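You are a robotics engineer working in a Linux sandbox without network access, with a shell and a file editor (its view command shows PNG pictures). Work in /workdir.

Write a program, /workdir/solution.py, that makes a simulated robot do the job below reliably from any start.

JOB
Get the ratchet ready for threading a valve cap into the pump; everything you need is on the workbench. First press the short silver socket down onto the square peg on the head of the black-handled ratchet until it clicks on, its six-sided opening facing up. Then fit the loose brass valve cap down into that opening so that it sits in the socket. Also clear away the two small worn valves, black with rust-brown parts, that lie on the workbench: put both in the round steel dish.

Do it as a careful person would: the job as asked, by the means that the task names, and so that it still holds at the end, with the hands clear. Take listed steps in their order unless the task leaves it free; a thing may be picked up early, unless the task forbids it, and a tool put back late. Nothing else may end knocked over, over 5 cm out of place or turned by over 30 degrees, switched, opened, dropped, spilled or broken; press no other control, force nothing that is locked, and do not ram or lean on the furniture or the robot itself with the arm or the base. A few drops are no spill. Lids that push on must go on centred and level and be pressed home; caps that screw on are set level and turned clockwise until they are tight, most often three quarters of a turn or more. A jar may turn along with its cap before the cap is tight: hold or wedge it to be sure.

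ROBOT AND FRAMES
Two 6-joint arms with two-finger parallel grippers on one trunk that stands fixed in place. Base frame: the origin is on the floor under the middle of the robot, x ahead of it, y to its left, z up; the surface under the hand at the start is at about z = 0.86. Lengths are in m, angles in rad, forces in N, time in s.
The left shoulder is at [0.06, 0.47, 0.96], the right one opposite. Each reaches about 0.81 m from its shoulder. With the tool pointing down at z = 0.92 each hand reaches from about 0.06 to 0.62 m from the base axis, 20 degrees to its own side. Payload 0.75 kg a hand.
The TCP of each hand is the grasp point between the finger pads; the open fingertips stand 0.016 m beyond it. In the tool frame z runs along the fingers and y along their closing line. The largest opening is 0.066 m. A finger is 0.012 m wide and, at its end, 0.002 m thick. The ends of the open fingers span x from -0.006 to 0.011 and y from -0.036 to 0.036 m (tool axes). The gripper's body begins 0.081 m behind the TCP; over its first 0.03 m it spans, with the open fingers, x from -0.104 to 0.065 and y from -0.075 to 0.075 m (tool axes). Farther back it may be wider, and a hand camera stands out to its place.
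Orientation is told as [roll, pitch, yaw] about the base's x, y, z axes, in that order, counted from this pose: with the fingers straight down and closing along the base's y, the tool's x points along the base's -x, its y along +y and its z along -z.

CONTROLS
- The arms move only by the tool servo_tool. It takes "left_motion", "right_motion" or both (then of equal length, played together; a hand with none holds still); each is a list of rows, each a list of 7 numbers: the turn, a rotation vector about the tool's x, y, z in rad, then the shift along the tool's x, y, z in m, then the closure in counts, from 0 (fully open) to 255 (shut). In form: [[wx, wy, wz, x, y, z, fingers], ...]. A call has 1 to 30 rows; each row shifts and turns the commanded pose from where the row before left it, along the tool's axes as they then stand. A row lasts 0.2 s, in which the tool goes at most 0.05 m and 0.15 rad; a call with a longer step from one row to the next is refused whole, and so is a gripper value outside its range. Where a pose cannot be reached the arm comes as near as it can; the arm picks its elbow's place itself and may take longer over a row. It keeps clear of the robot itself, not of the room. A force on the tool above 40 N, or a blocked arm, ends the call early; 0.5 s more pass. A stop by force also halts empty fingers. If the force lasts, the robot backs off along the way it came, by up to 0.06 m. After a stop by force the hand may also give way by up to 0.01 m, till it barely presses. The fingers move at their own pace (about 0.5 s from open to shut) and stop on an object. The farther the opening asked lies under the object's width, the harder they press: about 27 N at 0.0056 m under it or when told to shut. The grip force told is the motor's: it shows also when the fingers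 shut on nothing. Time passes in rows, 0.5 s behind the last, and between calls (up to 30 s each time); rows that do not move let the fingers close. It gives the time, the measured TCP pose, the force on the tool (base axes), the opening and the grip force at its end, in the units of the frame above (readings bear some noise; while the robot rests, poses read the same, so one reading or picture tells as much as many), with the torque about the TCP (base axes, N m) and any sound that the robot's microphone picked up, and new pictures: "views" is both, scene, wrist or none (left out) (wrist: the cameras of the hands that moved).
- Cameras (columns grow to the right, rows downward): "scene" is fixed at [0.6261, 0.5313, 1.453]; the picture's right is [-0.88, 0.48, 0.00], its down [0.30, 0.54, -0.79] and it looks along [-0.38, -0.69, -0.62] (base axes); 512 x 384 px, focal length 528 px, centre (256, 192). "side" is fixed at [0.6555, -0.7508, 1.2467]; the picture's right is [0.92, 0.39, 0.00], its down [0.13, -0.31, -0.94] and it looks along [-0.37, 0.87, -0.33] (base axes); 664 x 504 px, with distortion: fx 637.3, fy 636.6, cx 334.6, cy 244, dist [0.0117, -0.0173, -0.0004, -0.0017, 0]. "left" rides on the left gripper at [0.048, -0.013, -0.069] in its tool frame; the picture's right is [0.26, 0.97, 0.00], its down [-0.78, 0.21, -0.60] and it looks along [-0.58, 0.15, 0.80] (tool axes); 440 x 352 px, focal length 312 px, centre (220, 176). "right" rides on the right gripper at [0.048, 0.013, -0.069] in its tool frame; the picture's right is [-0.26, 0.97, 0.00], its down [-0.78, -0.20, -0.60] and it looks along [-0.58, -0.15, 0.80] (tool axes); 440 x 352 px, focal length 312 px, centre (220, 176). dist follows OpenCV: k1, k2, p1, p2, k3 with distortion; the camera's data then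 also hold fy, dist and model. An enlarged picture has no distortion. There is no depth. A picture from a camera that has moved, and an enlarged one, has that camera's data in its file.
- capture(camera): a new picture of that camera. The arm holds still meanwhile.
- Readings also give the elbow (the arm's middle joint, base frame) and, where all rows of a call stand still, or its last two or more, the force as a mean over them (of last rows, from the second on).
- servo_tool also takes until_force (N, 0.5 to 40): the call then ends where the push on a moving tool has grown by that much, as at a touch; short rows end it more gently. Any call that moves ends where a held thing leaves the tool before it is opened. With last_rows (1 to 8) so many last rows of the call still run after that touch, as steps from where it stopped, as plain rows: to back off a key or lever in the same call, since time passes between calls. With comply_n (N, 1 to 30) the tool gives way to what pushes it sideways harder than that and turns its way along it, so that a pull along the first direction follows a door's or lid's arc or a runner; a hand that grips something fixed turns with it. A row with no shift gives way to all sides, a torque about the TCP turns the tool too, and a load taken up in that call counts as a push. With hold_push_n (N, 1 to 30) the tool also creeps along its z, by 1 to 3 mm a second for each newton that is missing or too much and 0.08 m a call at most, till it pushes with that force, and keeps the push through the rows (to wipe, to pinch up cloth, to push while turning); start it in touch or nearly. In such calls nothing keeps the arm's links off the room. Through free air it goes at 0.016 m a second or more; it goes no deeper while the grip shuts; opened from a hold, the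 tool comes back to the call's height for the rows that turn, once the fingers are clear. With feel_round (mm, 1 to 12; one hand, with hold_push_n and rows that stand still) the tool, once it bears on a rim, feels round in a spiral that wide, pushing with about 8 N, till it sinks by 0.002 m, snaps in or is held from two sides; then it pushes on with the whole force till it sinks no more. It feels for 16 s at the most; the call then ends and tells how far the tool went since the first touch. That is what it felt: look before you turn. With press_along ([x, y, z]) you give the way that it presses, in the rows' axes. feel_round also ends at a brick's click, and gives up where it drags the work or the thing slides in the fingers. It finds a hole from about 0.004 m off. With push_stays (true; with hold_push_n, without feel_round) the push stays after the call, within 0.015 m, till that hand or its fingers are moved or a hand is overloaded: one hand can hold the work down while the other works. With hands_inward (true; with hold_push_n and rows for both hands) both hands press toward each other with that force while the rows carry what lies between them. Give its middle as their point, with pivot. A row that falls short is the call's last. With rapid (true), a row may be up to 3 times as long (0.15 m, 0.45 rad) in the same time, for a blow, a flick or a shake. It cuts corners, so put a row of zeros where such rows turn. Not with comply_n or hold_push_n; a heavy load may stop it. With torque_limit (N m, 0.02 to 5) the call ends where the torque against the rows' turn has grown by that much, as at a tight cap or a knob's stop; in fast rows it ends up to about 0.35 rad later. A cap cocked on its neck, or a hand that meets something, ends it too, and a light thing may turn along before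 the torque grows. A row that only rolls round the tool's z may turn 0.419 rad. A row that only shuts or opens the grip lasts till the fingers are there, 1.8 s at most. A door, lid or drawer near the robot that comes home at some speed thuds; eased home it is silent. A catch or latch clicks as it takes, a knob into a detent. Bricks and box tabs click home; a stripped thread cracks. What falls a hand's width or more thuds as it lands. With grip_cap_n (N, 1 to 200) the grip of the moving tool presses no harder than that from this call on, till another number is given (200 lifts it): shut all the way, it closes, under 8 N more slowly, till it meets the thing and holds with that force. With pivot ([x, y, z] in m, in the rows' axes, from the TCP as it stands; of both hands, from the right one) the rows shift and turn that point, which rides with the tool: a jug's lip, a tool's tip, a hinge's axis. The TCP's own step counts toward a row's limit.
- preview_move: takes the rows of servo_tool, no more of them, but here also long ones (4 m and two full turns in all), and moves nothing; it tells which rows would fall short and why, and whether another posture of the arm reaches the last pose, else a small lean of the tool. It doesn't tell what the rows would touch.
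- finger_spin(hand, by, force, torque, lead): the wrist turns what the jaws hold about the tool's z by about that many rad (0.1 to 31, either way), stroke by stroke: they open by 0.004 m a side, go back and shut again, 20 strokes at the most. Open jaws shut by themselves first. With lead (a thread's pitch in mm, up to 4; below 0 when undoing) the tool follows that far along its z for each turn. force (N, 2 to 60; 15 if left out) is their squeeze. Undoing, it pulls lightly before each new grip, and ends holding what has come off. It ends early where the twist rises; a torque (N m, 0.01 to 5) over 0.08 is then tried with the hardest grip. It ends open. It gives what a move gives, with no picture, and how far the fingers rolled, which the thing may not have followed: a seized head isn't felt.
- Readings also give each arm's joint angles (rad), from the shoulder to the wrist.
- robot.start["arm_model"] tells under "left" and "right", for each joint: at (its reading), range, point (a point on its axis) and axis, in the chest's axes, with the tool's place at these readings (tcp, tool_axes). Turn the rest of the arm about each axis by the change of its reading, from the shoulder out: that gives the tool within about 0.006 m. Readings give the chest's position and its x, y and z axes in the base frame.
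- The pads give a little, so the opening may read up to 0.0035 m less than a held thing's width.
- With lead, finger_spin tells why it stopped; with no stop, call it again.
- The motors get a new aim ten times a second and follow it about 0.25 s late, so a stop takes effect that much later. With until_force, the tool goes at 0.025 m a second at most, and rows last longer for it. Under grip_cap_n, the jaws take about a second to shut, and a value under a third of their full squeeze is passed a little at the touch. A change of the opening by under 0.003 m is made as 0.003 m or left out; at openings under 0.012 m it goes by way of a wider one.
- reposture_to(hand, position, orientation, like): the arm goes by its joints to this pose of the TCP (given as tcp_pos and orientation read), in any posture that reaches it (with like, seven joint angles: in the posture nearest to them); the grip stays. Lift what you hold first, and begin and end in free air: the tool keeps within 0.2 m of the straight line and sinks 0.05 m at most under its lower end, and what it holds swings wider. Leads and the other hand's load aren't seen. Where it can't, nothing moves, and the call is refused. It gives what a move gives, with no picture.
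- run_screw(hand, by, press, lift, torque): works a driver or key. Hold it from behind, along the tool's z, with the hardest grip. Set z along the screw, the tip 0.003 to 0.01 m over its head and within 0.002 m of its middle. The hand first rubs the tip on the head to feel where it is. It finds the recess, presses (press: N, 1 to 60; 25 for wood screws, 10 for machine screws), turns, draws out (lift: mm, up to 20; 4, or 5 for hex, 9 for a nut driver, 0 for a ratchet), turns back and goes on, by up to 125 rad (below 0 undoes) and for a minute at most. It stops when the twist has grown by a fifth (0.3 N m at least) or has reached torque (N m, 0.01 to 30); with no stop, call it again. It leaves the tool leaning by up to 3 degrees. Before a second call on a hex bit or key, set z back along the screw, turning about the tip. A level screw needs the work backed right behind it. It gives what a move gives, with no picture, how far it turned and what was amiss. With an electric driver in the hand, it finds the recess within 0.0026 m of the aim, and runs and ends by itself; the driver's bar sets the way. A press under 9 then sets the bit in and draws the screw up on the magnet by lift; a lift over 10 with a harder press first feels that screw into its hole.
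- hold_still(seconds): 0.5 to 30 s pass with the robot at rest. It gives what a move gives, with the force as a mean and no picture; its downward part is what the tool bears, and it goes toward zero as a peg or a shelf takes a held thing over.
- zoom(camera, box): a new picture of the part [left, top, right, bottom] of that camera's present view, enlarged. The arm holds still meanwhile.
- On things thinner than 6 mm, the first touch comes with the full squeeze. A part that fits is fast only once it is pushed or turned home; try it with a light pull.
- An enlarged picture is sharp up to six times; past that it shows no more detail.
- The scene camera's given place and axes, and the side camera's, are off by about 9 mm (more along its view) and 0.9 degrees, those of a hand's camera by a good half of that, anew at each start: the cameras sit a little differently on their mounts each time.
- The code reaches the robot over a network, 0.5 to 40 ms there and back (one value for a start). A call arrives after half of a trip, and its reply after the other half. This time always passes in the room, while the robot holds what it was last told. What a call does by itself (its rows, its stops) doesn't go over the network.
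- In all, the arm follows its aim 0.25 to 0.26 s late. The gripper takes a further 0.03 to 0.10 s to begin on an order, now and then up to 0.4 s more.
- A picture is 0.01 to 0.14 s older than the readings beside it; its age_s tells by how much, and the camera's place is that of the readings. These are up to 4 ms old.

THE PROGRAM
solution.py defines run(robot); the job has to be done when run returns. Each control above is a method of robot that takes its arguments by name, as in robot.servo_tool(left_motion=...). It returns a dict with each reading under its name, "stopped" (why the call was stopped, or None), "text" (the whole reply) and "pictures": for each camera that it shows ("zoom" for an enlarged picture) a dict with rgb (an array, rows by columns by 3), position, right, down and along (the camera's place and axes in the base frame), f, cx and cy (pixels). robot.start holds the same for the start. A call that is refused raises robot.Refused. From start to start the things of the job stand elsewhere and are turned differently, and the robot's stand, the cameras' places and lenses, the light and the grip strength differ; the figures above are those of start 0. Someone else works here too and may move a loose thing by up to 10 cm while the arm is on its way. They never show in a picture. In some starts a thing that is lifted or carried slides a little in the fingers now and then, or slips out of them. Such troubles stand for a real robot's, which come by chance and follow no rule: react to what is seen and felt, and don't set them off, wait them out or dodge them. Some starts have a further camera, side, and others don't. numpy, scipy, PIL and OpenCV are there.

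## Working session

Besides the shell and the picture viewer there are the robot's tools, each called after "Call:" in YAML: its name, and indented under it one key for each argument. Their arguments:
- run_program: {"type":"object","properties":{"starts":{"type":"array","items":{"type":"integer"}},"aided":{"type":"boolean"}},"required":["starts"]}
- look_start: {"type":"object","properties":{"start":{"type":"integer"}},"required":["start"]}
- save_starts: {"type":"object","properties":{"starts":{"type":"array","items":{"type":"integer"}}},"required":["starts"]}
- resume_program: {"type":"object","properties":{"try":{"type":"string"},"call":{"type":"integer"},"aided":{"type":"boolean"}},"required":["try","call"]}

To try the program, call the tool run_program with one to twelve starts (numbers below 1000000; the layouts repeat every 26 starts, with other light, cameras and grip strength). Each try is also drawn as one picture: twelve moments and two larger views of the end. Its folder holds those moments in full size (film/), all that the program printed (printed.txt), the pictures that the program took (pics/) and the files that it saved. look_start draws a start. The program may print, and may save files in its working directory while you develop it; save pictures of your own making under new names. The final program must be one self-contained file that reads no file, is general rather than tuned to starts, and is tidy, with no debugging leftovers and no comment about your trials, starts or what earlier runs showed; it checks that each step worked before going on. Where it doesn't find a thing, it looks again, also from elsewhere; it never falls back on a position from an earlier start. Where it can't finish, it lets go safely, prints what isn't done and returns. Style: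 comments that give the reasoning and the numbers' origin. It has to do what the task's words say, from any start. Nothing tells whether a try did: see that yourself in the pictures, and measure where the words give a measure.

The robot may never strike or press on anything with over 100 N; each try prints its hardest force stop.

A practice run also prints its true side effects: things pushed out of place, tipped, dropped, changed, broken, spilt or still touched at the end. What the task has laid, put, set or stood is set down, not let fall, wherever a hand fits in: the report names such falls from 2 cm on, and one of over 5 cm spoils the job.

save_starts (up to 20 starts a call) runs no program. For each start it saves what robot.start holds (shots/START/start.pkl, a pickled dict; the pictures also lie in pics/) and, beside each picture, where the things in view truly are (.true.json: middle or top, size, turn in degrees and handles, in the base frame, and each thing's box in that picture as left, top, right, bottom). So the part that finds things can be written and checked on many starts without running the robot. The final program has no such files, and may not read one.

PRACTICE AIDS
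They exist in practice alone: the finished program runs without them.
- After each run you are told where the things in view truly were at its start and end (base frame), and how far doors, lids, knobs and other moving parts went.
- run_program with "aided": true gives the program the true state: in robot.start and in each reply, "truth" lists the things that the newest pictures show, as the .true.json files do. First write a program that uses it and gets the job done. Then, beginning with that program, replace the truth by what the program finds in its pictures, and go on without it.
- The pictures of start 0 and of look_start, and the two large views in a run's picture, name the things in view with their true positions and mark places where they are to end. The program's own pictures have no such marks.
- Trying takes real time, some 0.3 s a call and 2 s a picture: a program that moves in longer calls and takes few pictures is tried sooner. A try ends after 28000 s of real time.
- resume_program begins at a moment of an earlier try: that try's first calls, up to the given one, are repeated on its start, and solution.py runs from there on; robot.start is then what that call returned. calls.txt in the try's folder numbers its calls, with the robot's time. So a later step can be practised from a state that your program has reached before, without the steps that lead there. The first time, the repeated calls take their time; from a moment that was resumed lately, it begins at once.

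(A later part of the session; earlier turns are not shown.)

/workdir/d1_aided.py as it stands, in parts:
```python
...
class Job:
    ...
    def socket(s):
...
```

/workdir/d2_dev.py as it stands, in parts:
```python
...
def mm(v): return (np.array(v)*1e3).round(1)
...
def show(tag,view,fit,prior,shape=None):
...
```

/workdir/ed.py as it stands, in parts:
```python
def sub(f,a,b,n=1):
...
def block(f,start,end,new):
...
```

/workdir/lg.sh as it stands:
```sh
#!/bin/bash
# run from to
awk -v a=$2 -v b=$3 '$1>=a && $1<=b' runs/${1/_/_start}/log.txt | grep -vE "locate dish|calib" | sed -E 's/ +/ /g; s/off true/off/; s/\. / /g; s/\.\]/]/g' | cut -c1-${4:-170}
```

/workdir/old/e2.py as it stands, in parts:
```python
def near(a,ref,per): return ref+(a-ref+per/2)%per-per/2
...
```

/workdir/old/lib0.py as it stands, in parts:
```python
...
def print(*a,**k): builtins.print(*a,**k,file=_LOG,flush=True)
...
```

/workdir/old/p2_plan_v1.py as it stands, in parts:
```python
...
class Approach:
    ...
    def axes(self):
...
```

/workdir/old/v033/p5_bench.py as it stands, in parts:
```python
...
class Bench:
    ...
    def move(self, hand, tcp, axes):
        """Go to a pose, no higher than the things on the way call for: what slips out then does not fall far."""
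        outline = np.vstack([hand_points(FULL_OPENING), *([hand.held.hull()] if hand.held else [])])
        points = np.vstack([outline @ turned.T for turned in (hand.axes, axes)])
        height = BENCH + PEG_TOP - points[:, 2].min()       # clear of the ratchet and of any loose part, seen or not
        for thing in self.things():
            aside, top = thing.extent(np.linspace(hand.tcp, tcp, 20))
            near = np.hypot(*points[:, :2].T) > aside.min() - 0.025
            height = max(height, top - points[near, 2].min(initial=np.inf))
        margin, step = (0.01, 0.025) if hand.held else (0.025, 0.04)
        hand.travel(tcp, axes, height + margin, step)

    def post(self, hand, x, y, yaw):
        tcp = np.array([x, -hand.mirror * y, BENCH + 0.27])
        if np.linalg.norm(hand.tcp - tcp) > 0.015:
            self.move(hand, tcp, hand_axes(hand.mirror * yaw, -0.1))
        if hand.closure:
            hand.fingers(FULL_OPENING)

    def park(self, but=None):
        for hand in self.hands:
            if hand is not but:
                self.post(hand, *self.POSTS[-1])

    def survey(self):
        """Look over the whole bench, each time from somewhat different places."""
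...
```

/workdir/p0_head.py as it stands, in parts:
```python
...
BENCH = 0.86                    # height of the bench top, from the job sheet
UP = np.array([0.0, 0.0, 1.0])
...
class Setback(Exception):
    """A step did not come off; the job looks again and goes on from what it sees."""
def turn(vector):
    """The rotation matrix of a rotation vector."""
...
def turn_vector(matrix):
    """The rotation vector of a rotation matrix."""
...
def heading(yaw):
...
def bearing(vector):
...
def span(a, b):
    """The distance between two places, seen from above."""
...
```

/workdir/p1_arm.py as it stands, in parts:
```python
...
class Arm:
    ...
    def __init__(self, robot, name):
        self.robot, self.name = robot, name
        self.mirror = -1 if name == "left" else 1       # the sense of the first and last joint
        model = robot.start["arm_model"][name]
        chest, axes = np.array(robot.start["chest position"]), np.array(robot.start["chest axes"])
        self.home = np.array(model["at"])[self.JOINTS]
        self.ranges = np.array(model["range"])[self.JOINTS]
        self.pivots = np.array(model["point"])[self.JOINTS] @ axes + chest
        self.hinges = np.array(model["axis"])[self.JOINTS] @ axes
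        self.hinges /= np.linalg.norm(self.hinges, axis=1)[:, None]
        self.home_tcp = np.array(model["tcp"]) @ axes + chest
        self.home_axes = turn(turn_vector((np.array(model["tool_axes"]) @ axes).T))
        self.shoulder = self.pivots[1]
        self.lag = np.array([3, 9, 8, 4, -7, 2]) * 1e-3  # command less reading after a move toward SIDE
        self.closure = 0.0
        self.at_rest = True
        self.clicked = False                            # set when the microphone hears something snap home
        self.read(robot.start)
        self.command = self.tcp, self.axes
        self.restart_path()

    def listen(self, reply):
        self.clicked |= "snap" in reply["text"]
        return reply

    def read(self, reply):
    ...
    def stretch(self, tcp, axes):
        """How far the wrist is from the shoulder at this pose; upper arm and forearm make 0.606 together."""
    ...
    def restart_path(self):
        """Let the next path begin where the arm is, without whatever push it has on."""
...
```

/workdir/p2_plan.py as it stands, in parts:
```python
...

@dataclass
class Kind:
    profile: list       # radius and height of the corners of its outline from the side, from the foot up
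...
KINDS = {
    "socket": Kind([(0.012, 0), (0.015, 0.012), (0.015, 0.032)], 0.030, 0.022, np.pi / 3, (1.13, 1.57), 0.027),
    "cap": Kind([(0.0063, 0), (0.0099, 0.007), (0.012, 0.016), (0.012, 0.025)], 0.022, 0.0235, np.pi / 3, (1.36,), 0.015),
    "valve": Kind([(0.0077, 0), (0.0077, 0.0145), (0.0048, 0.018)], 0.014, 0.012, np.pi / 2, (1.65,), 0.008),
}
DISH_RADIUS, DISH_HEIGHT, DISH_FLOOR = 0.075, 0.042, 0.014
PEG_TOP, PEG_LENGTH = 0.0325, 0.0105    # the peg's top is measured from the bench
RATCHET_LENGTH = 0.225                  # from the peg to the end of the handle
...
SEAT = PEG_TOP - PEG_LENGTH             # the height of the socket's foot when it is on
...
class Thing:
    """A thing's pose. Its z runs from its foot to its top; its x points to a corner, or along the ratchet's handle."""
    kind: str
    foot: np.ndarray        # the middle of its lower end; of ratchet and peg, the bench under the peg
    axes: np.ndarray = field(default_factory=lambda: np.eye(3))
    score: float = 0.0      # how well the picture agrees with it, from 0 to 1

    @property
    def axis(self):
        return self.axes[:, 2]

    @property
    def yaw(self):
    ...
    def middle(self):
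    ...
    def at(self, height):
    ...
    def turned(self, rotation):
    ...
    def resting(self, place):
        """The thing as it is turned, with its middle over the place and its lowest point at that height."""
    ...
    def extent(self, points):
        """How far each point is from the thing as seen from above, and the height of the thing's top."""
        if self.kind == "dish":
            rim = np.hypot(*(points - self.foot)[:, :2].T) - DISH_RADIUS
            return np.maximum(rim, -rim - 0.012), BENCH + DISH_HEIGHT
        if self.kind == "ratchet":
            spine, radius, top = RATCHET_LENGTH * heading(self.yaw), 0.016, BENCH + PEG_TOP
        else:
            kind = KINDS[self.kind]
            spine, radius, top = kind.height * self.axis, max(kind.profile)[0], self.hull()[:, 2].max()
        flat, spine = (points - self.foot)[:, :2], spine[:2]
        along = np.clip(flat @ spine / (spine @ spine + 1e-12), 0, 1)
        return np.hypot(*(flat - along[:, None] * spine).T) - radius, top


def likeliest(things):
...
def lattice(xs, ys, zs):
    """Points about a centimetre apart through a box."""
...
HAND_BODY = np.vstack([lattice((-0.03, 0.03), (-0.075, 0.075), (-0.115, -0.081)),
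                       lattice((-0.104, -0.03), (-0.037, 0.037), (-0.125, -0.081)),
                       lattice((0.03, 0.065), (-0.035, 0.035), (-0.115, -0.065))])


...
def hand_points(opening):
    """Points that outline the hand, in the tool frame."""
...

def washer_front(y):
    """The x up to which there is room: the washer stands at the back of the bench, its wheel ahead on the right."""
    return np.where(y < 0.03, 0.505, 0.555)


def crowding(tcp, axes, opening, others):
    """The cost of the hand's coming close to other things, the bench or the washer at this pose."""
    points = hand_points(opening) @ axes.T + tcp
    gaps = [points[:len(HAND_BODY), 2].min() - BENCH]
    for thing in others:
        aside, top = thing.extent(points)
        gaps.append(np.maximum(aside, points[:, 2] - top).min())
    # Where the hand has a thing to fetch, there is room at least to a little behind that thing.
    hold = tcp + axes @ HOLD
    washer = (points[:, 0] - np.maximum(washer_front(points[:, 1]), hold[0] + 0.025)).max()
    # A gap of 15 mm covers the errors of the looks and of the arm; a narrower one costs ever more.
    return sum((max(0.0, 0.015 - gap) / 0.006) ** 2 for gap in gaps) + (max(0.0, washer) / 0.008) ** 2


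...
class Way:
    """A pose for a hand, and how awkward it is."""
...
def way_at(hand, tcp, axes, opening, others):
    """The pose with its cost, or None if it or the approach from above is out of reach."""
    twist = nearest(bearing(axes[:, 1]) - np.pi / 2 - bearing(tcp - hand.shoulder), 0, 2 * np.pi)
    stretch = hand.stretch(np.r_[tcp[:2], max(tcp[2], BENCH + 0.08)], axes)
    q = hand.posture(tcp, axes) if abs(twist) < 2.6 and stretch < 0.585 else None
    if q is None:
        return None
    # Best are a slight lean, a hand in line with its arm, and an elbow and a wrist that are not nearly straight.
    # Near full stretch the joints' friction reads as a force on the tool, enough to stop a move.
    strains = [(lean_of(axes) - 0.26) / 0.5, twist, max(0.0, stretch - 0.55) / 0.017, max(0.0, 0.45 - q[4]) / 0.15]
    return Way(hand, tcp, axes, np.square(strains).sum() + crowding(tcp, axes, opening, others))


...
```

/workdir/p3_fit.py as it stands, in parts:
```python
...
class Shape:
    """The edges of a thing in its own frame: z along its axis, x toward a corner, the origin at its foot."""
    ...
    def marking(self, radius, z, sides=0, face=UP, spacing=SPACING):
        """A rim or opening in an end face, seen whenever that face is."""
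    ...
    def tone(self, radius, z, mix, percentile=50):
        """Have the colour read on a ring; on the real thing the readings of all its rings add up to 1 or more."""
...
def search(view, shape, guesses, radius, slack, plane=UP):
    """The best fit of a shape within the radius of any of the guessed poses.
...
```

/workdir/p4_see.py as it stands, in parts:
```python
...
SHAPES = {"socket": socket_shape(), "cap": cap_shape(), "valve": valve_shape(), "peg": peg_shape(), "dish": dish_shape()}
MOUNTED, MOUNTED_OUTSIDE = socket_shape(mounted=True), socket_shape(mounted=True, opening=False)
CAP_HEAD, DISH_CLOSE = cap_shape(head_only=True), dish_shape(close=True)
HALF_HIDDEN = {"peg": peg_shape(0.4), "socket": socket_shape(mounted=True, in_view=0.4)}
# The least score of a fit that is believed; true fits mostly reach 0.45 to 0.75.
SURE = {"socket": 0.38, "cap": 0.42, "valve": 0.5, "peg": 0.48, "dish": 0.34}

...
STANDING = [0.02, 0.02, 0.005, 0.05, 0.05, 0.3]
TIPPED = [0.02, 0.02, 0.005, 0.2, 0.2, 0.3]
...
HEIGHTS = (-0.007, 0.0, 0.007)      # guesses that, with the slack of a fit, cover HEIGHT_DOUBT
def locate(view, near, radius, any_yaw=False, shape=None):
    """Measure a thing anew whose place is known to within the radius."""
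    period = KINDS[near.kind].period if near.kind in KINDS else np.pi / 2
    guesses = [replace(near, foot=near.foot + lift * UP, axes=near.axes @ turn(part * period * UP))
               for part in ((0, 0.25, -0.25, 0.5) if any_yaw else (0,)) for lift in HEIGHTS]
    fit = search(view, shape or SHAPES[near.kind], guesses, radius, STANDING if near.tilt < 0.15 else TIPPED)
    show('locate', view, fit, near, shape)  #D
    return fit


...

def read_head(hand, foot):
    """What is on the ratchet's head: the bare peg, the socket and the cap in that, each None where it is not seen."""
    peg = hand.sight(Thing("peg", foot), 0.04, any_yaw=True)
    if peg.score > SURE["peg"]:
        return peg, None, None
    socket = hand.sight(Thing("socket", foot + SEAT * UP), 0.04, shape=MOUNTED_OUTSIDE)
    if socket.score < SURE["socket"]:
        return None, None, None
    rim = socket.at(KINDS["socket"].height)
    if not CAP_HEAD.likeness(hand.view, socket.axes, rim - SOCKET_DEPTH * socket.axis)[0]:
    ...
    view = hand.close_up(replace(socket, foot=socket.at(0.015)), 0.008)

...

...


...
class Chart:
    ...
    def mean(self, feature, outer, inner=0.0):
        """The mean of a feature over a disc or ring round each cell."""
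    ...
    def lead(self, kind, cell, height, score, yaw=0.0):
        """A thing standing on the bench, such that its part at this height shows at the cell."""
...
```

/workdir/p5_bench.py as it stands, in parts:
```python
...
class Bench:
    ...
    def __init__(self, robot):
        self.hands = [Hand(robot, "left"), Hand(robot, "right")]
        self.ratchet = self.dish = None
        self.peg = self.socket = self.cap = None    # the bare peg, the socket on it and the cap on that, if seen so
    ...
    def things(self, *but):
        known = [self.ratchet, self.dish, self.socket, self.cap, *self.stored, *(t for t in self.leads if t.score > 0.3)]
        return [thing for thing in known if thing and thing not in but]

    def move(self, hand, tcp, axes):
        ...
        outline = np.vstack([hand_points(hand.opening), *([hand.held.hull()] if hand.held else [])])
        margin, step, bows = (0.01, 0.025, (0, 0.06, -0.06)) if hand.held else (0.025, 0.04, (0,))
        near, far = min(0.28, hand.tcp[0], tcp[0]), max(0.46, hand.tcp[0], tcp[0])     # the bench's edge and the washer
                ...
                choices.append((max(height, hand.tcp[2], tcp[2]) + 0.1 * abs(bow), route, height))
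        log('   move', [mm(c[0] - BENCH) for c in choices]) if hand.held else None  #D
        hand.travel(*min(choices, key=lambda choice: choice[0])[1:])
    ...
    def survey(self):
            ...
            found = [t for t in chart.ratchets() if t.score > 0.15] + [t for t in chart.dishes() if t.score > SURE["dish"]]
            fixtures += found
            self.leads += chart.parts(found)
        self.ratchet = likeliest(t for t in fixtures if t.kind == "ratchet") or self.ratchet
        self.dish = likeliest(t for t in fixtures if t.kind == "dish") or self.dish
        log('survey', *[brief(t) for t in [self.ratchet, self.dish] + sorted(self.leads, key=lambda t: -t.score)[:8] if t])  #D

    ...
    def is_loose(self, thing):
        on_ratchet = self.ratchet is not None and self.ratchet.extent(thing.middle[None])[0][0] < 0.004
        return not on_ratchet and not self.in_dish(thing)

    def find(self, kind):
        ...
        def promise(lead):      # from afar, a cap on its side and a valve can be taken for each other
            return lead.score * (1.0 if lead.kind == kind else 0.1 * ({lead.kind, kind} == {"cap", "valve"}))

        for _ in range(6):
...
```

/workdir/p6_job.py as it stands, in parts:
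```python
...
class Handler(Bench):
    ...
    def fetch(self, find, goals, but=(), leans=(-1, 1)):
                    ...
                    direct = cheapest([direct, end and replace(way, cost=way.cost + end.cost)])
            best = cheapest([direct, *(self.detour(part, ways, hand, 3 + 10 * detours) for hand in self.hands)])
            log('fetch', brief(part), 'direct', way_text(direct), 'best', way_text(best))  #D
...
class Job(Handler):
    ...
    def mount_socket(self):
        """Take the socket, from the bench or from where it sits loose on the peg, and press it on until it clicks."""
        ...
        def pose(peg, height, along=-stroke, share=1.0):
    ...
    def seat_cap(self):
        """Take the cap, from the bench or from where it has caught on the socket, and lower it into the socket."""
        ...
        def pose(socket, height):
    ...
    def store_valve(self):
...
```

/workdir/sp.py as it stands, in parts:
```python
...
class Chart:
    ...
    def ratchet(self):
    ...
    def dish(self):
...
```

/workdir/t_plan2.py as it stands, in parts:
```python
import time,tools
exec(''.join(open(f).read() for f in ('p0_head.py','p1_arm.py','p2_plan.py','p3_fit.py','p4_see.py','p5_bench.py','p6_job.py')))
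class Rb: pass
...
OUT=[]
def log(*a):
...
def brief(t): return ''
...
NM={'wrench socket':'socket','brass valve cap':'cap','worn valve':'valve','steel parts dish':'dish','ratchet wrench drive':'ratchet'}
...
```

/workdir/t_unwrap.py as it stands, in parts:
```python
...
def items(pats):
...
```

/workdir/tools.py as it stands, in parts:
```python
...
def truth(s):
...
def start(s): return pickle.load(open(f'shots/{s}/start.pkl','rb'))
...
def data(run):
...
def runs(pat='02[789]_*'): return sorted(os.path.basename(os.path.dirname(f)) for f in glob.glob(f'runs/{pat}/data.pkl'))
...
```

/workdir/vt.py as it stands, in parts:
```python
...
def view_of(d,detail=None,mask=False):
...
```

View /workdir/m.png

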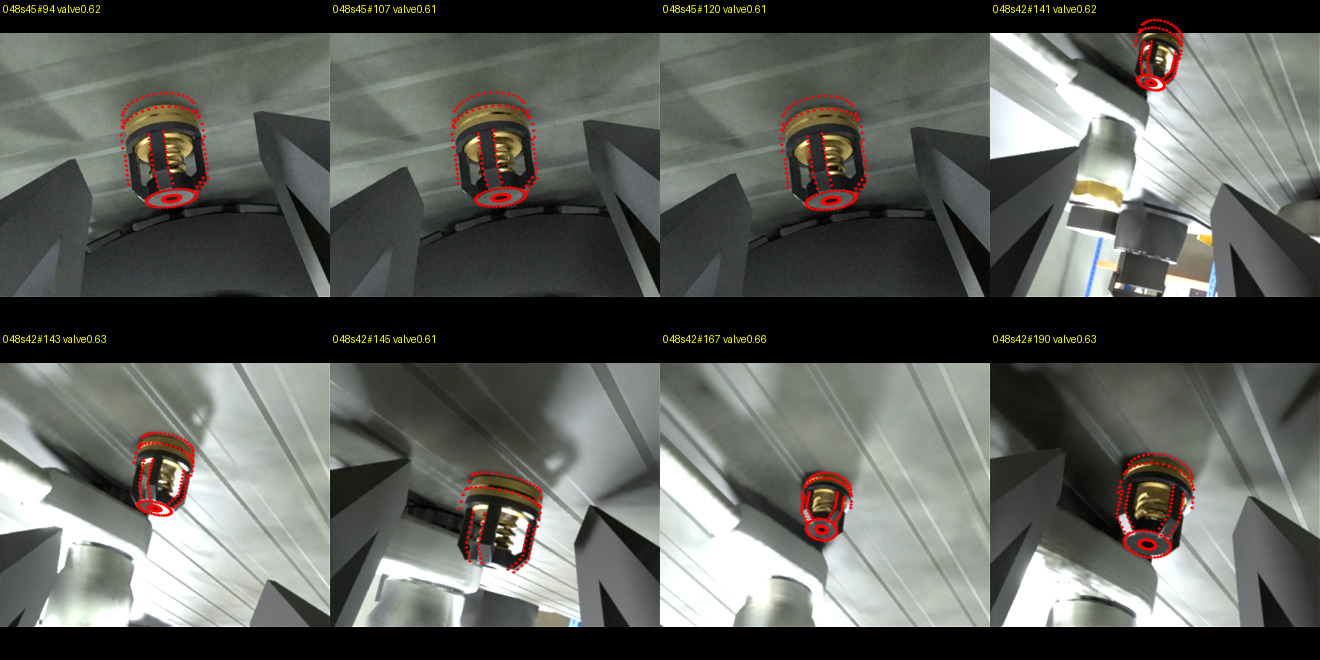

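```bash
cd /workdir; for s in 42 51; do echo == $s; ./lg.sh 048_$s 0 340 170 | grep -E "votes|thread|hover|touch|slid|righted|press|HEARD|seat|down|opening" ; done
```

```text
== 42
 42 votes [-6 -7.5 -8.4 2.1 11.1 0 ]
 107 votes [-9.8 -7.4 -9.8 -4.1 1.6 -5.4]
 123 opening 0.0281
 126 thread 0 [left yaw -60 lean 14 cost 0.0]
 142 hover -5.5 1.7 5.7 | true -13 -1 6 tilt 17 yaw 4 ERR peg (14.6 1.9 5.3) (11.6 2.7 2.3) (4.9 4.2 -4.3) (8.2 3.4 -1.0) final (7.3 3.0 -0.8)
 146 touch -6.0 -0.0 -1.7 | true -14 -2 -1 tilt 16 yaw 4
 148 slid 4.6 -0.4 -1.0 | true -2 -2 0 tilt 16 yaw 4
 154 righted 1.7 1.0 -3.0 | true -0 -7 1 tilt 6 yaw 1
 160 thread 1 [left yaw -92 lean 8 cost 0.3]
 176 hover -5.7 0.4 4.8 | true -7 1 5 tilt 19 yaw -29 ERR peg (5.1 -5.5 5.2) (4.9 -2.8 3.7) (-0.8 3.3 -3.6) (2.0 0.2 0.0) final (0.9 -0.2 -0.7)
 180 touch -6.1 -1.3 -2.1 | true -7 1 -1 tilt 19 yaw -29
 183 slid 4.2 -0.8 -0.7 | true -2 -1 0 tilt 19 yaw -30
 189 righted 7.5 2.1 -4.5 | true 1 -4 1 tilt 1 yaw -31
 192 thread 2 [left yaw -29 lean 15 cost 0.3]
 208 hover -5.6 0.3 5.2 | true -7 -0 4 tilt 20 yaw 33 ERR peg (4.8 3.9 2.7) (4.5 3.1 2.9) (-3.4 -1.3 0.2) (0.5 0.9 1.5) final (1.0 0.6 0.7)
 212 touch -5.4 -1.9 -1.2 | true -7 -2 -2 tilt 20 yaw 33
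 214 slid 4.7 0.1 -0.4 | true -2 -0 0 tilt 20 yaw 31
 220 righted 6.9 5.0 -4.5 | true -2 -2 1 tilt 1 yaw 30
 224 thread 3 [left yaw -56 lean 13 cost 0.0]
 238 hover -5.3 0.3 5.1 | true -7 0 5 tilt 20 yaw 2 ERR peg (7.8 -0.9 4.4) (5.8 0.6 3.3) (-1.0 2.5 -4.2) (2.4 1.6 -0.5) final (1.3 0.2 -0.4)
 242 touch -4.9 -1.5 -1.4 | true -6 -1 -1 tilt 20 yaw 2
 245 slid 4.7 0.2 -2.6 | true 0 -2 -1 tilt 19 yaw 1
 251 righted 7.0 2.8 -9.1 | true 1 -1 -3 tilt 1 yaw -0
 252 press [327 -32.5 915.9] [-8.9 21.4 -1.9] False
 252 press [327.1 -32.6 915.7] [-7.6 16.5 2.2] False
 253 press [327.1 -32.6 915.4] [ 1.3 -2.8 12.1] False
 254 press [327.5 -32.6 915.4] [-0.3 2.3 13.8] False
 254 HEARD heard: snap
 254 press [327.6 -32.7 914.5] [ 5.3 -9.4 21.5] True
 287 opening 0.0211
 289 seat [left yaw -49 lean 6 cost 0.4]
 308 hover -0.3 0.4 6.0 | true -3 -6 2 tilt 2 yaw 0 ERR socket (1.0 -1.2 8.1) (0.3 -1.1 4.4) (4.2 13.0 4.6) (2.2 5.9 4.5) final (2.2 5.9 4.5)
 311 down 0.8 0.0 -1.9 | true -2 -3 -6 tilt 3 yaw 0
 314 seat [left yaw -56 lean 7 cost 0.9]
 326 hover -0.4 1.0 6.0 | true -0 1 6 tilt 1 yaw 0 ERR socket (3.6 -0.9 4.9) (2.9 -0.1 3.9) (-1.6 -0.8 -0.7) (0.6 -0.4 1.6) final (-0.2 -0.4 0.5)
 333 down 0.2 -2.5 -14.9 | true -1 1 -15 tilt 1 yaw 0
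== 51
 53 votes [-5.9 -9.3 -8.7 8 41.6 10.8]
 68 opening 0.032
 71 thread 0 [left yaw -18 lean 16 cost 0.5]
 89 hover -6.2 1.8 4.7 | true -8 0 5 tilt 20 yaw 0 ERR peg (3.3 2.8 -1.7) (2.4 2.2 -0.9) (0.2 0.6 -0.5) (1.3 1.4 -0.7) final (1.8 1.4 -0.8)
 93 touch -5.6 0.2 -1.6 | true -7 -0 -1 tilt 21 yaw 0
 96 slid 5.6 2.5 -0.9 | true 0 -0 -1 tilt 19 yaw -0
 102 righted 4.8 3.2 -8.3 | true 0 1 -3 tilt 3 yaw -2
 103 press [306 30.2 917.7] [-4.4 9 2.8] False
 104 press [306.1 30.2 917.4] [-1.9 3.7 6.3] False
 104 press [306 30.4 914.7] [-2.3 5.7 8.3] False
 105 press [305.9 30.4 914.5] [-1 4 11.9] False
 106 press [305.4 30.6 913.3] [-2.1 6.6 14.8] False
 107 press [305.3 30.7 911 ] [ 1.1 -1.6 16.6] False
 107 press [305.3 30.9 910.1] [ 3.2 -5.6 20.4] False
 108 press [302.6 31.7 901.8] [ 1.3 -9.5 15.1] False
 114 press [307.5 29.7 922.3] [ 2.3 -3.6 0.7] False
 114 press [307.8 29.7 922.3] [ 5.6 -10.3 2.6] False
 115 press [307.8 29.7 921.7] [ 1.3 -3.7 1.5] False
 116 press [307.7 29.8 921.5] [ 5.9 -15.8 11.2] False
 117 press [307.2 29.9 921.2] [ 3.7 -11.8 10.3] False
 118 press [307 30 921.2] [ 8.6 -17.7 16.5] False
 118 press [306.9 30.1 921.1] [ 6.2 -14.5 16.3] False
 119 press [306.9 30.3 919.8] [ 9.2 -19.8 20.4] False
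 120 press [306.8 30.3 919.6] [ 2.9 -6.4 17.6] False
 120 press [306.1 30.4 918.4] [ 7.2 -19.2 23.3] False
 121 press [306 30.7 916.6] [ 6.1 -12.9 21.1] False
 126 press [308.5 29.9 921 ] [-4.3 10 5 ] False
 127 press [308.8 30 920.8] [-7.4 14.6 7 ] False
 128 press [308.8 29.8 920.8] [-3.3 6.1 13.4] False
 128 press [309 29.8 920.7] [ 1.8 -4.2 19.9] False
 129 press [309.2 30.2 919.6] [-1.3 2 18.4] False
 130 press [309.5 30 916.7] [ 3.4 -6.2 21.5] False
 131 press [309.5 30.2 914.5] [ 6.1 -11.6 21.9] False
 131 press [309.5 30.1 913.9] [ 1.2 -2 20.2] False
 132 press [309.5 30.1 913.7] [ 5 -10.2 28.2] False
 151 votes [-0.6 -6.6 -7.3 1.1 12.6 -2.6]
 164 opening 0.0284
 167 thread 0 [right yaw 75 lean 23 cost 0.1]
 181 hover -5.1 -0.2 4.3 | true -7 -0 4 tilt 21 yaw -4 ERR peg (5.5 6.6 4.4) (2.1 5.2 2.2) (0.7 2.6 -1.4) (1.4 3.9 0.4) final (2.3 0.2 -0.2)
 185 touch -6.7 -0.5 -0.9 | true -10 -1 -1 tilt 21 yaw -4
 188 slid 2.5 2.9 -0.5 | true -2 2 -1 tilt 18 yaw -2
 194 righted 2.4 2.6 -6.9 | true 1 -0 -8 tilt 4 yaw -1
 195 press [310.1 29.1 913.6] [-8.3 -9.2 4.8] False
 196 press [310.2 29 912.8] [-10.5 -14.7 6.5] False
 196 press [310.4 29.1 912.7] [-2.1 0.6 16.6] False
 197 HEARD heard: snap
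 197 press [310.1 28.7 910.8] [-2.9 -0.5 17.6] True
 227 opening 0.0208
 230 seat [left yaw -45 lean 14 cost 0.1]
 246 hover 0.5 1.2 5.1 | true 1 1 5 tilt 1 yaw 1 ERR socket (-0.8 -1.7 2.0) (-0.5 -0.9 2.0) (-1.7 -0.5 0.8) (-1.1 -0.7 1.4) final (-0.9 -0.2 0.6)
 253 down -0.9 -2.0 -15.5 | true 1 -1 -16 tilt 1 yaw -2
 290 opening 0.0152
```

```bash
cd /workdir; cat > t_fine.py <<'E'
exec(open('vt.py').read())
def shape_of(f): return {'head':CAP_HEAD,'out':MOUNTED_OUTSIDE,'on':MOUNTED,'close':DISH_CLOSE}.get(f[7]) or SHAPES[f[1]]
def fine(view,near,shape):
    ray=near.middle-view.eye
    g=[replace(near,foot=near.foot+k*0.04*ray) for k in range(-3,4)]
    return search(view,shape,g,0.005,STANDING if near.tilt<0.15 else TIPPED,view.axes[2])
R={}
for r in runs('04[68]_*'):
    D=data(r)
    for d in D:
        if d['held'] or 'depth' not in d: continue
        for f in d['fits']:
            if f[0]=='locate' and f[1] in('valve','cap','socket') and f[4]>0.45 and f[7] is None:
                v=view_of(d);old=Thing(f[1],f[2],f[3],f[4]);new=fine(v,old,shape_of(f))
                ray=(old.middle-v.eye);dd=(new.foot-old.foot)@ray/np.linalg.norm(ray);el=np.degrees(np.arcsin(-ray[2]/np.linalg.norm(ray)))
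                R.setdefault(f[1],[]).append((new.score-old.score,dd*1e3,el))
                if abs(dd)>0.003: print(d['id'],f[1],'%.2f -> %.2f depth %+.1f of %.0f elev %.0f z %.0f -> %.0f'%(old.score,new.score,dd*1e3,np.linalg.norm(ray)*1e3,el,(old.foot[2]-BENCH)*1e3,(new.foot[2]-BENCH)*1e3))
for k,v in R.items(): v=np.array(v);print(k,len(v),v.mean(0),v.std(0))
E
python3 t_fine.py
```

```text
046s10#10 socket 0.57 -> 0.63 depth +3.6 of 186 elev 44 z 7 -> 5
046s10#71 valve 0.65 -> 0.69 depth +6.0 of 153 elev 53 z -1 -> -5
046s10#72 valve 0.70 -> 0.74 depth -3.1 of 159 elev 53 z -5 -> -2
046s2#70 valve 0.61 -> 0.63 depth -4.4 of 196 elev 50 z -7 -> -4
046s21#75 valve 0.64 -> 0.68 depth +5.8 of 138 elev 46 z 4 -> 0
046s21#79 valve 0.63 -> 0.68 depth +4.6 of 95 elev 32 z 0 -> -2
046s21#84 valve 0.69 -> 0.70 depth -3.4 of 205 elev 52 z 0 -> 3
046s23#72 valve 0.68 -> 0.69 depth -4.0 of 92 elev 31 z 7 -> 8
046s24#72 valve 0.65 -> 0.69 depth -7.6 of 196 elev 43 z 1 -> 6
046s24#73 valve 0.60 -> 0.64 depth +3.0 of 139 elev 58 z 0 -> -2
046s24#83 valve 0.69 -> 0.69 depth -3.1 of 90 elev 22 z 5 -> 6
046s25#68 valve 0.63 -> 0.63 depth -3.4 of 182 elev 50 z -1 -> 2
046s25#71 valve 0.69 -> 0.69 depth +5.9 of 150 elev 29 z 8 -> 6
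046s25#102 valve 0.66 -> 0.68 depth +7.5 of 176 elev 46 z 8 -> 3
048s30#82 valve 0.61 -> 0.65 depth -3.5 of 95 elev 37 z -5 -> -3
048s30#88 valve 0.58 -> 0.64 depth -12.3 of 136 elev 29 z 2 -> 8
048s30#89 valve 0.60 -> 0.68 depth -12.1 of 136 elev 29 z 2 -> 8
048s30#90 valve 0.58 -> 0.69 depth -5.0 of 89 elev 22 z 2 -> 4
048s30#94 valve 0.59 -> 0.63 depth -3.3 of 127 elev 64 z -2 -> 1
048s36#95 valve 0.59 -> 0.62 depth -13.7 of 160 elev 32 z -4 -> 3
048s36#98 valve 0.62 -> 0.65 depth +4.2 of 88 elev 23 z 2 -> 1
048s42#141 valve 0.62 -> 0.68 depth +10.7 of 147 elev 36 z -7 -> -13
048s42#143 valve 0.63 -> 0.67 depth +3.7 of 161 elev 29 z -16 -> -17
048s42#145 valve 0.61 -> 0.63 depth +3.8 of 97 elev 17 z -11 -> -12
048s42#186 valve 0.61 -> 0.64 depth +5.1 of 142 elev 53 z -3 -> -7
048s42#188 valve 0.65 -> 0.67 depth +4.1 of 133 elev 48 z -4 -> -7
048s42#190 valve 0.63 -> 0.65 depth +3.8 of 104 elev 39 z -6 -> -8
048s43#83 valve 0.62 -> 0.60 depth +8.0 of 222 elev 53 z -9 -> -15
048s43#94 valve 0.67 -> 0.68 depth -8.3 of 219 elev 45 z -9 -> -3
048s43#104 valve 0.64 -> 0.65 depth +4.9 of 132 elev 42 z 6 -> 4
048s43#105 valve 0.66 -> 0.67 depth +3.6 of 89 elev 34 z 5 -> 3
048s45#94 valve 0.62 -> 0.73 depth +5.0 of 84 elev 26 z 7 -> 5
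048s45#107 valve 0.61 -> 0.74 depth +5.1 of 84 elev 27 z 7 -> 5
048s45#117 valve 0.66 -> 0.66 depth +6.1 of 175 elev 48 z 7 -> 3
048s45#120 valve 0.61 -> 0.74 depth +4.9 of 84 elev 27 z 7 -> 6
048s45#124 valve 0.70 -> 0.70 depth +4.4 of 134 elev 36 z 8 -> 6
048s45#125 valve 0.71 -> 0.72 depth +4.3 of 134 elev 36 z 8 -> 6
048s45#126 valve 0.62 -> 0.73 depth +3.7 of 86 elev 27 z 7 -> 6
048s47#83 valve 0.70 -> 0.71 depth +3.7 of 127 elev 40 z 9 -> 7
048s47#97 valve 0.59 -> 0.63 depth +5.2 of 127 elev 33 z 9 -> 6
048s47#100 valve 0.64 -> 0.65 depth -5.3 of 148 elev 32 z 9 -> 11
048s51#38 socket 0.49 -> 0.64 depth +3.4 of 194 elev 44 z 25 -> 23
048s51#94 valve 0.70 -> 0.71 depth -5.7 of 139 elev 26 z 5 -> 7
048s51#95 valve 0.69 -> 0.69 depth -5.4 of 150 elev 28 z 6 -> 8
socket 140 [ 0.    0.04 50.24] [0.02 0.5  7.87]
cap 79 [ 0.   -0.01 49.97] [0.02 0.24 9.76]
valve 249 [ 0.01 -0.17 46.19] [ 0.02  2.61 12.2 ]
```

```bash
cd /workdir; cat > t_fine2.py <<'E'
exec(open('vt.py').read())
def fine(view,near,shape):
    ray=near.middle-view.eye
    g=[replace(near,foot=near.foot+k*0.04*ray) for k in range(-3,4)]
    return search(view,shape,g,0.006,STANDING if near.tilt<0.15 else TIPPED,view.axes[2])
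R={}
for r in runs('04[68]_*'):
    D=data(r)
    for d in D:
        if 'depth' not in d: continue
        for f in d['fits']:
            if f[0]=='locate' and f[1] in('peg','socket') and f[4]>0.45 and (f[1]=='peg' or f[7]) and np.linalg.norm(f[2]-f[5])<0.005:
                sh=HALF_HIDDEN[f[1]] if d['held'] else {'out':MOUNTED_OUTSIDE,'on':MOUNTED}.get(f[7],SHAPES['peg'])
                v=view_of(d,mask=True);old=Thing(f[1],f[2],f[3],f[4]);new=fine(v,Thing(f[1],f[5],f[6]),sh)
                ray=(old.middle-v.eye);dd=(new.foot-old.foot)@ray/np.linalg.norm(ray)
                R.setdefault((f[1],bool(d['held'])),[]).append((new.score-old.score,dd*1e3))
                if abs(dd)>0.002: print(d['id'],f[1],bool(d['held']),'%.2f -> %.2f depth %+.1f of %.0f z %.0f -> %.0f'%(old.score,new.score,dd*1e3,np.linalg.norm(ray)*1e3,(old.foot[2]-BENCH)*1e3,(new.foot[2]-BENCH)*1e3))
for k,v in R.items(): v=np.array(v);print(k,len(v),v.mean(0),v.std(0))
E
python3 t_fine2.py
```

```text
046s2#23 peg True 0.73 -> 0.00 depth -10.3 of 116 z -7 -> -1
046s2#51 socket True 0.46 -> 0.46 depth -2.0 of 137 z 20 -> 22
046s21#21 peg True 0.72 -> 0.72 depth -2.6 of 163 z 1 -> 2
046s21#34 socket False 0.45 -> 0.47 depth +3.9 of 192 z 28 -> 26
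046s23#27 peg True 0.51 -> 0.52 depth -2.5 of 138 z 7 -> 9
046s24#27 peg True 0.67 -> 0.68 depth -3.3 of 120 z 1 -> 3
046s24#39 peg True 0.66 -> 0.66 depth +3.5 of 120 z 3 -> 1
046s24#94 socket False 0.46 -> 0.49 depth +6.8 of 194 z 22 -> 16
046s28#30 socket False 0.59 -> 0.49 depth +2.9 of 185 z 20 -> 18
046s28#42 socket True 0.50 -> 0.48 depth -4.5 of 162 z 7 -> 11
046s28#48 socket True 0.49 -> 0.47 depth -9.4 of 132 z 11 -> 18
048s30#23 peg False 0.69 -> 0.69 depth +2.8 of 194 z -6 -> -8
048s30#68 socket True 0.46 -> 0.63 depth -5.6 of 134 z 17 -> 20
048s42#45 peg True 0.61 -> 0.65 depth +3.8 of 130 z 7 -> 5
048s42#126 socket False 0.57 -> 0.55 depth -3.2 of 188 z 24 -> 26
048s45#77 socket False 0.59 -> 0.55 depth -3.2 of 183 z 24 -> 27
048s51#34 socket False 0.54 -> 0.54 depth +3.5 of 189 z 26 -> 24
('peg', False) 19 [0.   0.43] [0.   0.87]
('peg', True) 104 [-0.01 -0.08] [0.07 1.29]
('socket', False) 77 [-0.01  0.18] [0.04 1.19]
('socket', True) 73 [ 0.   -0.24] [0.02 1.43]
```

```bash
cd /workdir; mkdir -p old/v048; cp p?_*.py d2_dev.py old/v048/; cat ed.py; cat > e1.py <<'E'
from ed import *
# --- arm: remember bumps
sub('p1_arm.py','''        self.clicked = False                            # set when the microphone hears something snap home
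''','''        self.clicked = False                            # set when the microphone hears something snap home
        self.bumps = []                                 # the poses at which a force has stopped it
''')
sub('p1_arm.py','''            self.restart_path()
            raise Setback(reply["stopped"])
''','''            self.restart_path()
            if "left the tool" not in reply["stopped"]:
                self.bumps.append(self.command)
            raise Setback(reply["stopped"])
''')
# --- plan
sub('p2_plan.py','''PEG_TOP, PEG_LENGTH =''','''WHEEL_RADIUS, HUB_RADIUS = 0.102, 0.069
PEG_TOP, PEG_LENGTH =''')
sub('p2_plan.py','''    foot: np.ndarray        # the middle of its lower end; of ratchet and peg, the bench under the peg
''','''    foot: np.ndarray        # the middle of its lower end; of ratchet and peg, the bench under the peg; of the washer, its hub
''')
sub('p2_plan.py','''        if self.kind == "dish":
            rim =''','''        if self.kind == "washer":
            # Its tyre begins 10 mm before the hub and its frame 35 mm behind. The hub's y is known only to 15 mm.
            before, beside = self.foot[0] - points[:, 0], np.abs(points[:, 1] - self.foot[1]) - WHEEL_RADIUS - 0.015
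            return np.minimum(np.maximum(before - 0.01, beside), before + 0.035), np.inf
        if self.kind == "dish":
            rim =''')
sub('p2_plan.py','''                       lattice((0.03, 0.065), (-0.035, 0.035), (-0.115, -0.065))])
''','''                       lattice((0.03, 0.065), (-0.035, 0.035), (-0.115, -0.065)),
                       list(product((-0.035, 0.035), (-0.035, 0.035), (-0.16, -0.23)))])      # the wrist
''')
block('p2_plan.py','def washer_front(y):','@dataclass\nclass Way:','''def crowding(tcp, axes, opening, others):
    """The cost of the hand's coming close to other things or the bench at this pose."""
    points = hand_points(opening) @ axes.T + tcp
    gaps = [points[:len(HAND_BODY), 2].min() - BENCH]
    for thing in others:
        aside, top = thing.extent(points)
        gaps.append(np.maximum(aside, points[:, 2] - top).min())
    # A gap of 15 mm covers the errors of the looks and of the arm; a narrower one costs ever more.
    return sum((max(0.0, 0.015 - gap) / 0.006) ** 2 for gap in gaps)


''')
sub('p2_plan.py','''    return Way(hand, tcp, axes, np.square(strains).sum() + crowding(tcp, axes, opening, others))
''','''    bumps = sum(span(tcp, at) < 0.08 and np.linalg.norm(turn_vector(axes @ turned.T)) < 0.5 for at, turned in hand.bumps)
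    return Way(hand, tcp, axes, np.square(strains).sum() + crowding(tcp, axes, opening, others) + 40 * bumps)
''')
# --- see
sub('p4_see.py','''HALF_HIDDEN = {''','''HUB = Shape(0.6).marking(HUB_RADIUS, 0, spacing=0.004).tone(0.06, 0, (0, 0, 0.8)).tone(0.08, 0, (0, 0, -0.8))    # white in black
HALF_HIDDEN = {''')
sub('p4_see.py','''"peg": 0.48, "dish": 0.34}''','''"peg": 0.48, "dish": 0.34, "washer": 0.5}''')
block('p4_see.py','    guesses = [replace(near, foot=near.foot + lift * UP, axes=near.axes @ turn(part * period * UP))',"    show('locate'",'''    plane, shifts = UP, np.outer(HEIGHTS, UP)
    if near.kind == "valve" and radius < 0.01:      # its fine edges also fit at 5 % off its distance, if less well
        plane, shifts = view.axes[2], np.outer(np.arange(-3, 4) * 0.04, near.middle - view.eye)
    guesses = [replace(near, foot=near.foot + shift, axes=near.axes @ turn(part * period * UP))
               for part in ((0, 0.25, -0.25, 0.5) if any_yaw else (0,)) for shift in shifts]
    fit = search(view, shape or SHAPES[near.kind], guesses, radius, STANDING if near.tilt < 0.15 else TIPPED, plane)
''')
sub('p4_see.py','''def read_head(hand, foot):''','''def locate_washer(view):
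    """The pressure washer at the back of the bench, by the hub of the wheel that it turns toward the robot."""
    facing, level = turn([0, -np.pi / 2, 0]), BENCH + WHEEL_RADIUS
    guesses = [Thing("washer", np.array([0.56, y, level + lift]), facing)
               for y in np.arange(-0.3, 0.31, 0.15) for lift in (-0.02, 0, 0.02)]
    hub = search(view, HUB, guesses, 0.08, [0.03, 0.03, 0.03, 0.1, 0.1, 0.1])
    # The hub's size gives its distance well; its known height and facing take the camera's error out of the direction.
    ray, drop = turn(np.cross(hub.axis, facing[:, 2])) @ (hub.foot - view.eye), view.eye[2] - level
    return replace(hub, foot=view.eye + np.sqrt(max(0.0, ray @ ray - drop ** 2)) * heading(bearing(ray)) - drop * UP)


def read_head(hand, foot):''')
# --- bench
sub('p5_bench.py','self.ratchet = self.dish = None','self.ratchet = self.dish = self.washer = None')
sub('p5_bench.py','''        known = [self.ratchet, self.dish, self.socket, self.cap, *self.stored, *(t for t in self.leads if t.score > 0.3)]
''','''        known = [self.ratchet, self.dish, self.washer, self.socket, self.cap, *self.stored,
                 *(lead for lead in self.leads if lead.score > 0.3)]
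''')
block('p5_bench.py','        margin, step, bows =',"        log('   move'",'''        margin, step = (0.01, 0.025) if hand.held else (0.025, 0.04)
        edge = min(0.28, hand.tcp[0], tcp[0]) - 0.001       # nothing is carried out over the bench's edge
        choices = []
        for bow in (0, 0.06, -0.06):
            route = hand.route(tcp, axes, step, bow * heading(bearing(tcp - hand.tcp) + np.pi / 2))
            points = np.vstack([outline @ turned.T + at * [1, 1, 0] for at, turned in route])
            tops = np.full(len(points), BENCH + PEG_TOP)        # clears any loose part, seen or not
            for thing in self.things(self.washer):
                aside, top = thing.extent(points)
                tops[aside < margin + 0.01] = tops[aside < margin + 0.01].clip(top + 0.01)
            height = (tops - points[:, 2]).max() + margin
            scrape = max(0.0, 0.015 - self.washer.extent(points)[0].min()) if self.washer else 0.0
            if not bow or all(at[0] > edge and hand.stretch(np.r_[at[:2], height], turned) < 0.572 for at, turned in route):
                cost = bool(hand.held) * max(height, hand.tcp[2], tcp[2]) + 0.1 * abs(bow) + 3 * scrape
                choices.append((cost, route, height))
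''')
sub('p5_bench.py','''            fixtures += found
''','''            fixtures += found + [t for t in [locate_washer(chart.view)] if t.score > SURE["washer"]]
''')
sub('p5_bench.py','''        log('survey', *[brief(t) for t in [self.ratchet, self.dish] +''','''        self.washer = likeliest(t for t in fixtures if t.kind == "washer") or self.washer
        log('survey', *[brief(t) for t in [self.ratchet, self.dish, self.washer] +''')
sub('p5_bench.py','''        on_ratchet = self.ratchet is not None and self.ratchet.extent(thing.middle[None])[0][0] < 0.004
''','''        on_ratchet = self.ratchet and thing.kind != "valve" and self.ratchet.extent(thing.middle[None])[0][0] < 0.004
''')
sub('p5_bench.py','''            return lead.score * (1.0 if lead.kind == kind else 0.1 * ({lead.kind, kind} == {"cap", "valve"}))
''','''            alike = {lead.kind, kind} == {"cap", "valve"}
            return lead.score * (1.0 if lead.kind == kind else 0.1 * alike)
''')
sub('p6_job.py','3 + 10 * detours','6 + 10 * detours')
E
python3 e1.py; ./dev.sh; cat t_plan2.py
```

```text
def sub(f,a,b,n=1):
    s=open(f).read();assert s.count(a)==n,(f,a,s.count(a));open(f,'w').write(s.replace(a,b))
def block(f,start,end,new):
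    s=open(f).read();assert s.count(start)==1,(start,s.count(start));i=s.index(start);j=s.index(end,i+len(start)) if end else len(s);open(f,'w').write(s[:i]+new+s[j:])
import time,tools
exec(''.join(open(f).read() for f in ('p0_head.py','p1_arm.py','p2_plan.py','p3_fit.py','p4_see.py','p5_bench.py','p6_job.py')))
class Rb: pass
class Stop(Exception): pass
OUT=[]
def log(*a):
    if a[0]=='fetch': OUT.append(a[3]+('' if a[3]==a[5] else '>'+a[5]) if a[3] else 'None>'+str(a[5]));raise Stop
def brief(t): return ''
def way_text(w): return w and '%s%.0f/%.0f c%.0f'%(w.hand.name[0],np.degrees(bearing(w.axes[:,1])-np.pi/2),np.degrees(lean_of(w.axes)),w.cost)
NM={'wrench socket':'socket','brass valve cap':'cap','worn valve':'valve','steel parts dish':'dish','ratchet wrench drive':'ratchet'}
for s in range(26):
    rb=Rb();rb.start=tools.start(s);j=Job(rb);t0=time.time();OUT.clear()
    T=[Thing(NM[t['name']],np.r_[t['centre'][:2],BENCH],turn(np.radians(t.get('yaw',90))*UP),1.0) for t in tools.truth(s) if t['name'] in NM]
    K=lambda k:[t for t in T if t.kind==k]
    j.ratchet,j.dish=K('ratchet')[0],K('dish')[0];left=K('socket')+K('cap')+K('valve')
    while left:
        t=left.pop(0);j.leads=list(left);j.find=lambda k:(t,None);j.find_socket=lambda:t;j.keys=[np.pi/6]
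        try:
            if t.kind=='socket': j.mount_socket()
            elif t.kind=='cap': j.socket=Thing('socket',j.ratchet.foot+SEAT*UP);j.seat_cap()
            else: j.cap=Thing('cap',j.socket.at(0.015));j.store_valve()
        except Stop: pass
    print(s,' | '.join(OUT),'%.1fs'%(time.time()-t0))
```

```bash
cd /workdir; python3 - <<'E'
from ed import *
sub('t_plan2.py',"left=K('socket')","j.washer=Thing('washer',j.ratchet.foot+[0.233-0.012,-0.126,0.102]);left=K('socket')")
E
python3 t_plan2.py
```

```text
0 l-15/15 c1 | l-52/30 c1 | r45/15 c0 | r-255/38 c8 3.0s
1 l-45/22 c0 | l-34/22 c0 | r45/15 c0 | r45/30 c2 2.5s
2 l-30/15 c0 | l-57/15 c0 | r60/15 c1 | r90/43 c8 3.1s
3 l-45/15 c0 | r5/38 c2 | r-240/30 c6 | r45/15 c0 3.0s
4 l-30/15 c0 | l-36/15 c0 | r-15/38 c7 | r60/15 c0 2.4s
5 l-45/15 c0 | l-8/15 c0 | r60/15 c0 | r45/30 c1 2.4s
6 l-15/15 c1 | l-61/15 c0 | r75/15 c0 | r60/48 c11>l-45/15 c8 3.1s
7 l-30/15 c0 | l-42/30 c1 | r-255/30 c6 | r60/22 c0 3.4s
8 l-45/15 c0 | l18/5 c2 | r0/30 c6 | r75/22 c0 3.1s
9 l-30/15 c0 | l-17/15 c0 | r75/15 c0 | r-225/30 c12 3.0s
10 l-30/15 c0 | l-57/15 c0 | r-255/22 c1 | r60/43 c13>l-45/15 c8 2.9s
11 l-30/15 c0 | r39/15 c0 | r45/15 c0 | r60/30 c2 2.9s
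12 l-45/15 c0 | l-14/15 c0 | r45/15 c0 | r45/22 c0 2.4s
13 l-30/15 c0 | l-27/22 c0 | r60/15 c0 | r75/48 c14>l-45/15 c8 2.4s
14 l-30/22 c0 | l-155/22 c4 | r-255/30 c2 | r45/22 c0 3.7s
15 l-30/15 c0 | r29/22 c0 | r0/30 c4 | r-240/30 c8 3.5s
16 l-45/15 c0 | l-19/15 c0 | r60/22 c0 | r-225/30 c4 3.2s
17 l-15/15 c0 | l-29/15 c0 | l-120/43 c13>l0/5 c9 | r60/48 c9>l-45/15 c7 2.9s
18 l-30/15 c1 | l-39/30 c1 | r60/30 c1 | r45/15 c0 2.5s
19 l-30/15 c0 | l-72/15 c0 | r0/30 c5 | r45/15 c0 3.0s
20 l-30/15 c0 | l-58/30 c1 | r45/15 c0 | r0/38 c6 3.1s
21 l-30/15 c0 | l-52/30 c1 | r45/22 c1 | None>l0/-10 c12 2.6s
22 l-15/15 c0 | l-65/15 c0 | r0/30 c5 | r60/15 c0 2.7s
23 l-30/15 c1 | l-14/15 c0 | r45/15 c0 | r60/30 c1 2.6s
24 l-45/15 c0 | l-50/15 c0 | r-255/30 c2 | r30/30 c2 2.8s
25 l-30/15 c0 | l6/15 c1 | l-45/30 c4 | l-45/43 c9 3.5s
```

```bash
cd /workdir; cat > t_plan3.py <<'E'
import time,tools,sys
src=open('t_plan2.py').read();exec(src[:src.index('for s in range(26)')])
rng=np.random.default_rng(int(sys.argv[1]));C=[]
for s in range(26):
  for rep in range(3):
    rb=Rb();rb.start=tools.start(s);j=Job(rb);OUT.clear()
    T=[Thing(NM[t['name']],np.r_[t['centre'][:2],BENCH],turn(np.radians(t.get('yaw',90))*UP),1.0) for t in tools.truth(s) if t['name'] in NM]
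    K=lambda k:[t for t in T if t.kind==k]
    j.ratchet,j.dish=K('ratchet')[0],K('dish')[0];j.washer=Thing('washer',j.ratchet.foot+[0.233-0.012,-0.126,0.102]);left=K('socket')+K('cap')+K('valve')
    left=left[rep:];t=left.pop(0)
    while True:
        p=t.foot+rng.uniform(0.04,0.1)*heading(rng.uniform(0,7))
        if p[0]>j.ratchet.foot[0]-0.05 and all(o.extent(p[None])[0][0]>0.025 for o in left+[j.ratchet,j.dish,j.washer]) and span(p,j.dish.foot)>0.08: break
    lie=rng.random()<0.4
    t=Thing(t.kind,p,turn(rng.uniform(0,7)*UP)@turn([0,KINDS[t.kind].lying[0]*lie,0]),1.0).resting(p)
    j.leads=list(left);j.find=lambda k:(t,None);j.find_socket=lambda:t;j.keys=[np.pi/6]
    try:
        if t.kind=='socket': j.mount_socket()
        elif t.kind=='cap': j.socket=Thing('socket',j.ratchet.foot+SEAT*UP);j.seat_cap()
        else: j.socket=Thing('socket',j.ratchet.foot+SEAT*UP);j.cap=Thing('cap',j.socket.at(0.015));j.store_valve()
    except Stop: pass
    c=float(OUT[0].split(' c')[-1]) if not OUT[0].endswith('None') else 99;C.append(c)
    if c>17: print(s,t.kind,'lying' if lie else '',(p[:2]*1e3).round(),'axis',round(np.degrees(bearing(t.axis))),'wash gap %.0f'%(1e3*j.washer.extent(p[None])[0][0]),OUT[0])
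print(np.percentile(C,[50,75,90]))
E
python3 t_plan3.py 1 & python3 t_plan3.py 2 > a.txt; wait; cat a.txt
```

```text
2 socket lying [434. 293.] axis 29 wash gap 132 None>l-151/15 c18
14 valve lying [407.  87.] axis 26 wash gap 164 r-154/-34 c27>l26/-39 c20
16 socket lying [475.  89.] axis 70 wash gap 91 None>l70/-10 c22
19 valve lying [ 440. -220.] axis 45 wash gap 81 r45/22 c42
20 cap lying [527. -48.] axis 10 wash gap 44 None>r10/43 c20
21 socket lying [526. 140.] axis 67 wash gap 90 None>l-113/22 c35
21 cap lying [576.  87.] axis -135 wash gap 40 None>None
21 valve lying [426.  86.] axis 20 wash gap 145 r-160/-39 c39>l20/5 c18
24 cap lying [381. 153.] axis -165 wash gap 170 None>l15/38 c19
[ 6.  12.5 18. ]
0 cap lying [564.  85.] axis -96 wash gap 52 None>l-96/48 c89
1 socket lying [456. -90.] axis 75 wash gap 65 None>r75/30 c29
3 cap lying [483.  34.] axis 73 wash gap 51 None>l-107/30 c49
6 cap lying [533.  75.] axis 84 wash gap 33 None>l-96/30 c142
7 socket lying [509. 342.] axis 84 wash gap 57 None>l84/48 c43
7 cap lying [489. -68.] axis 74 wash gap 32 None>r74/48 c77
14 cap lying [439.  49.] axis 5 wash gap 132 None>l5/22 c18
17 cap lying [362. 255.] axis 168 wash gap 204 None>l-12/-10 c18
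[ 2.    9.75 17.3 ]
```

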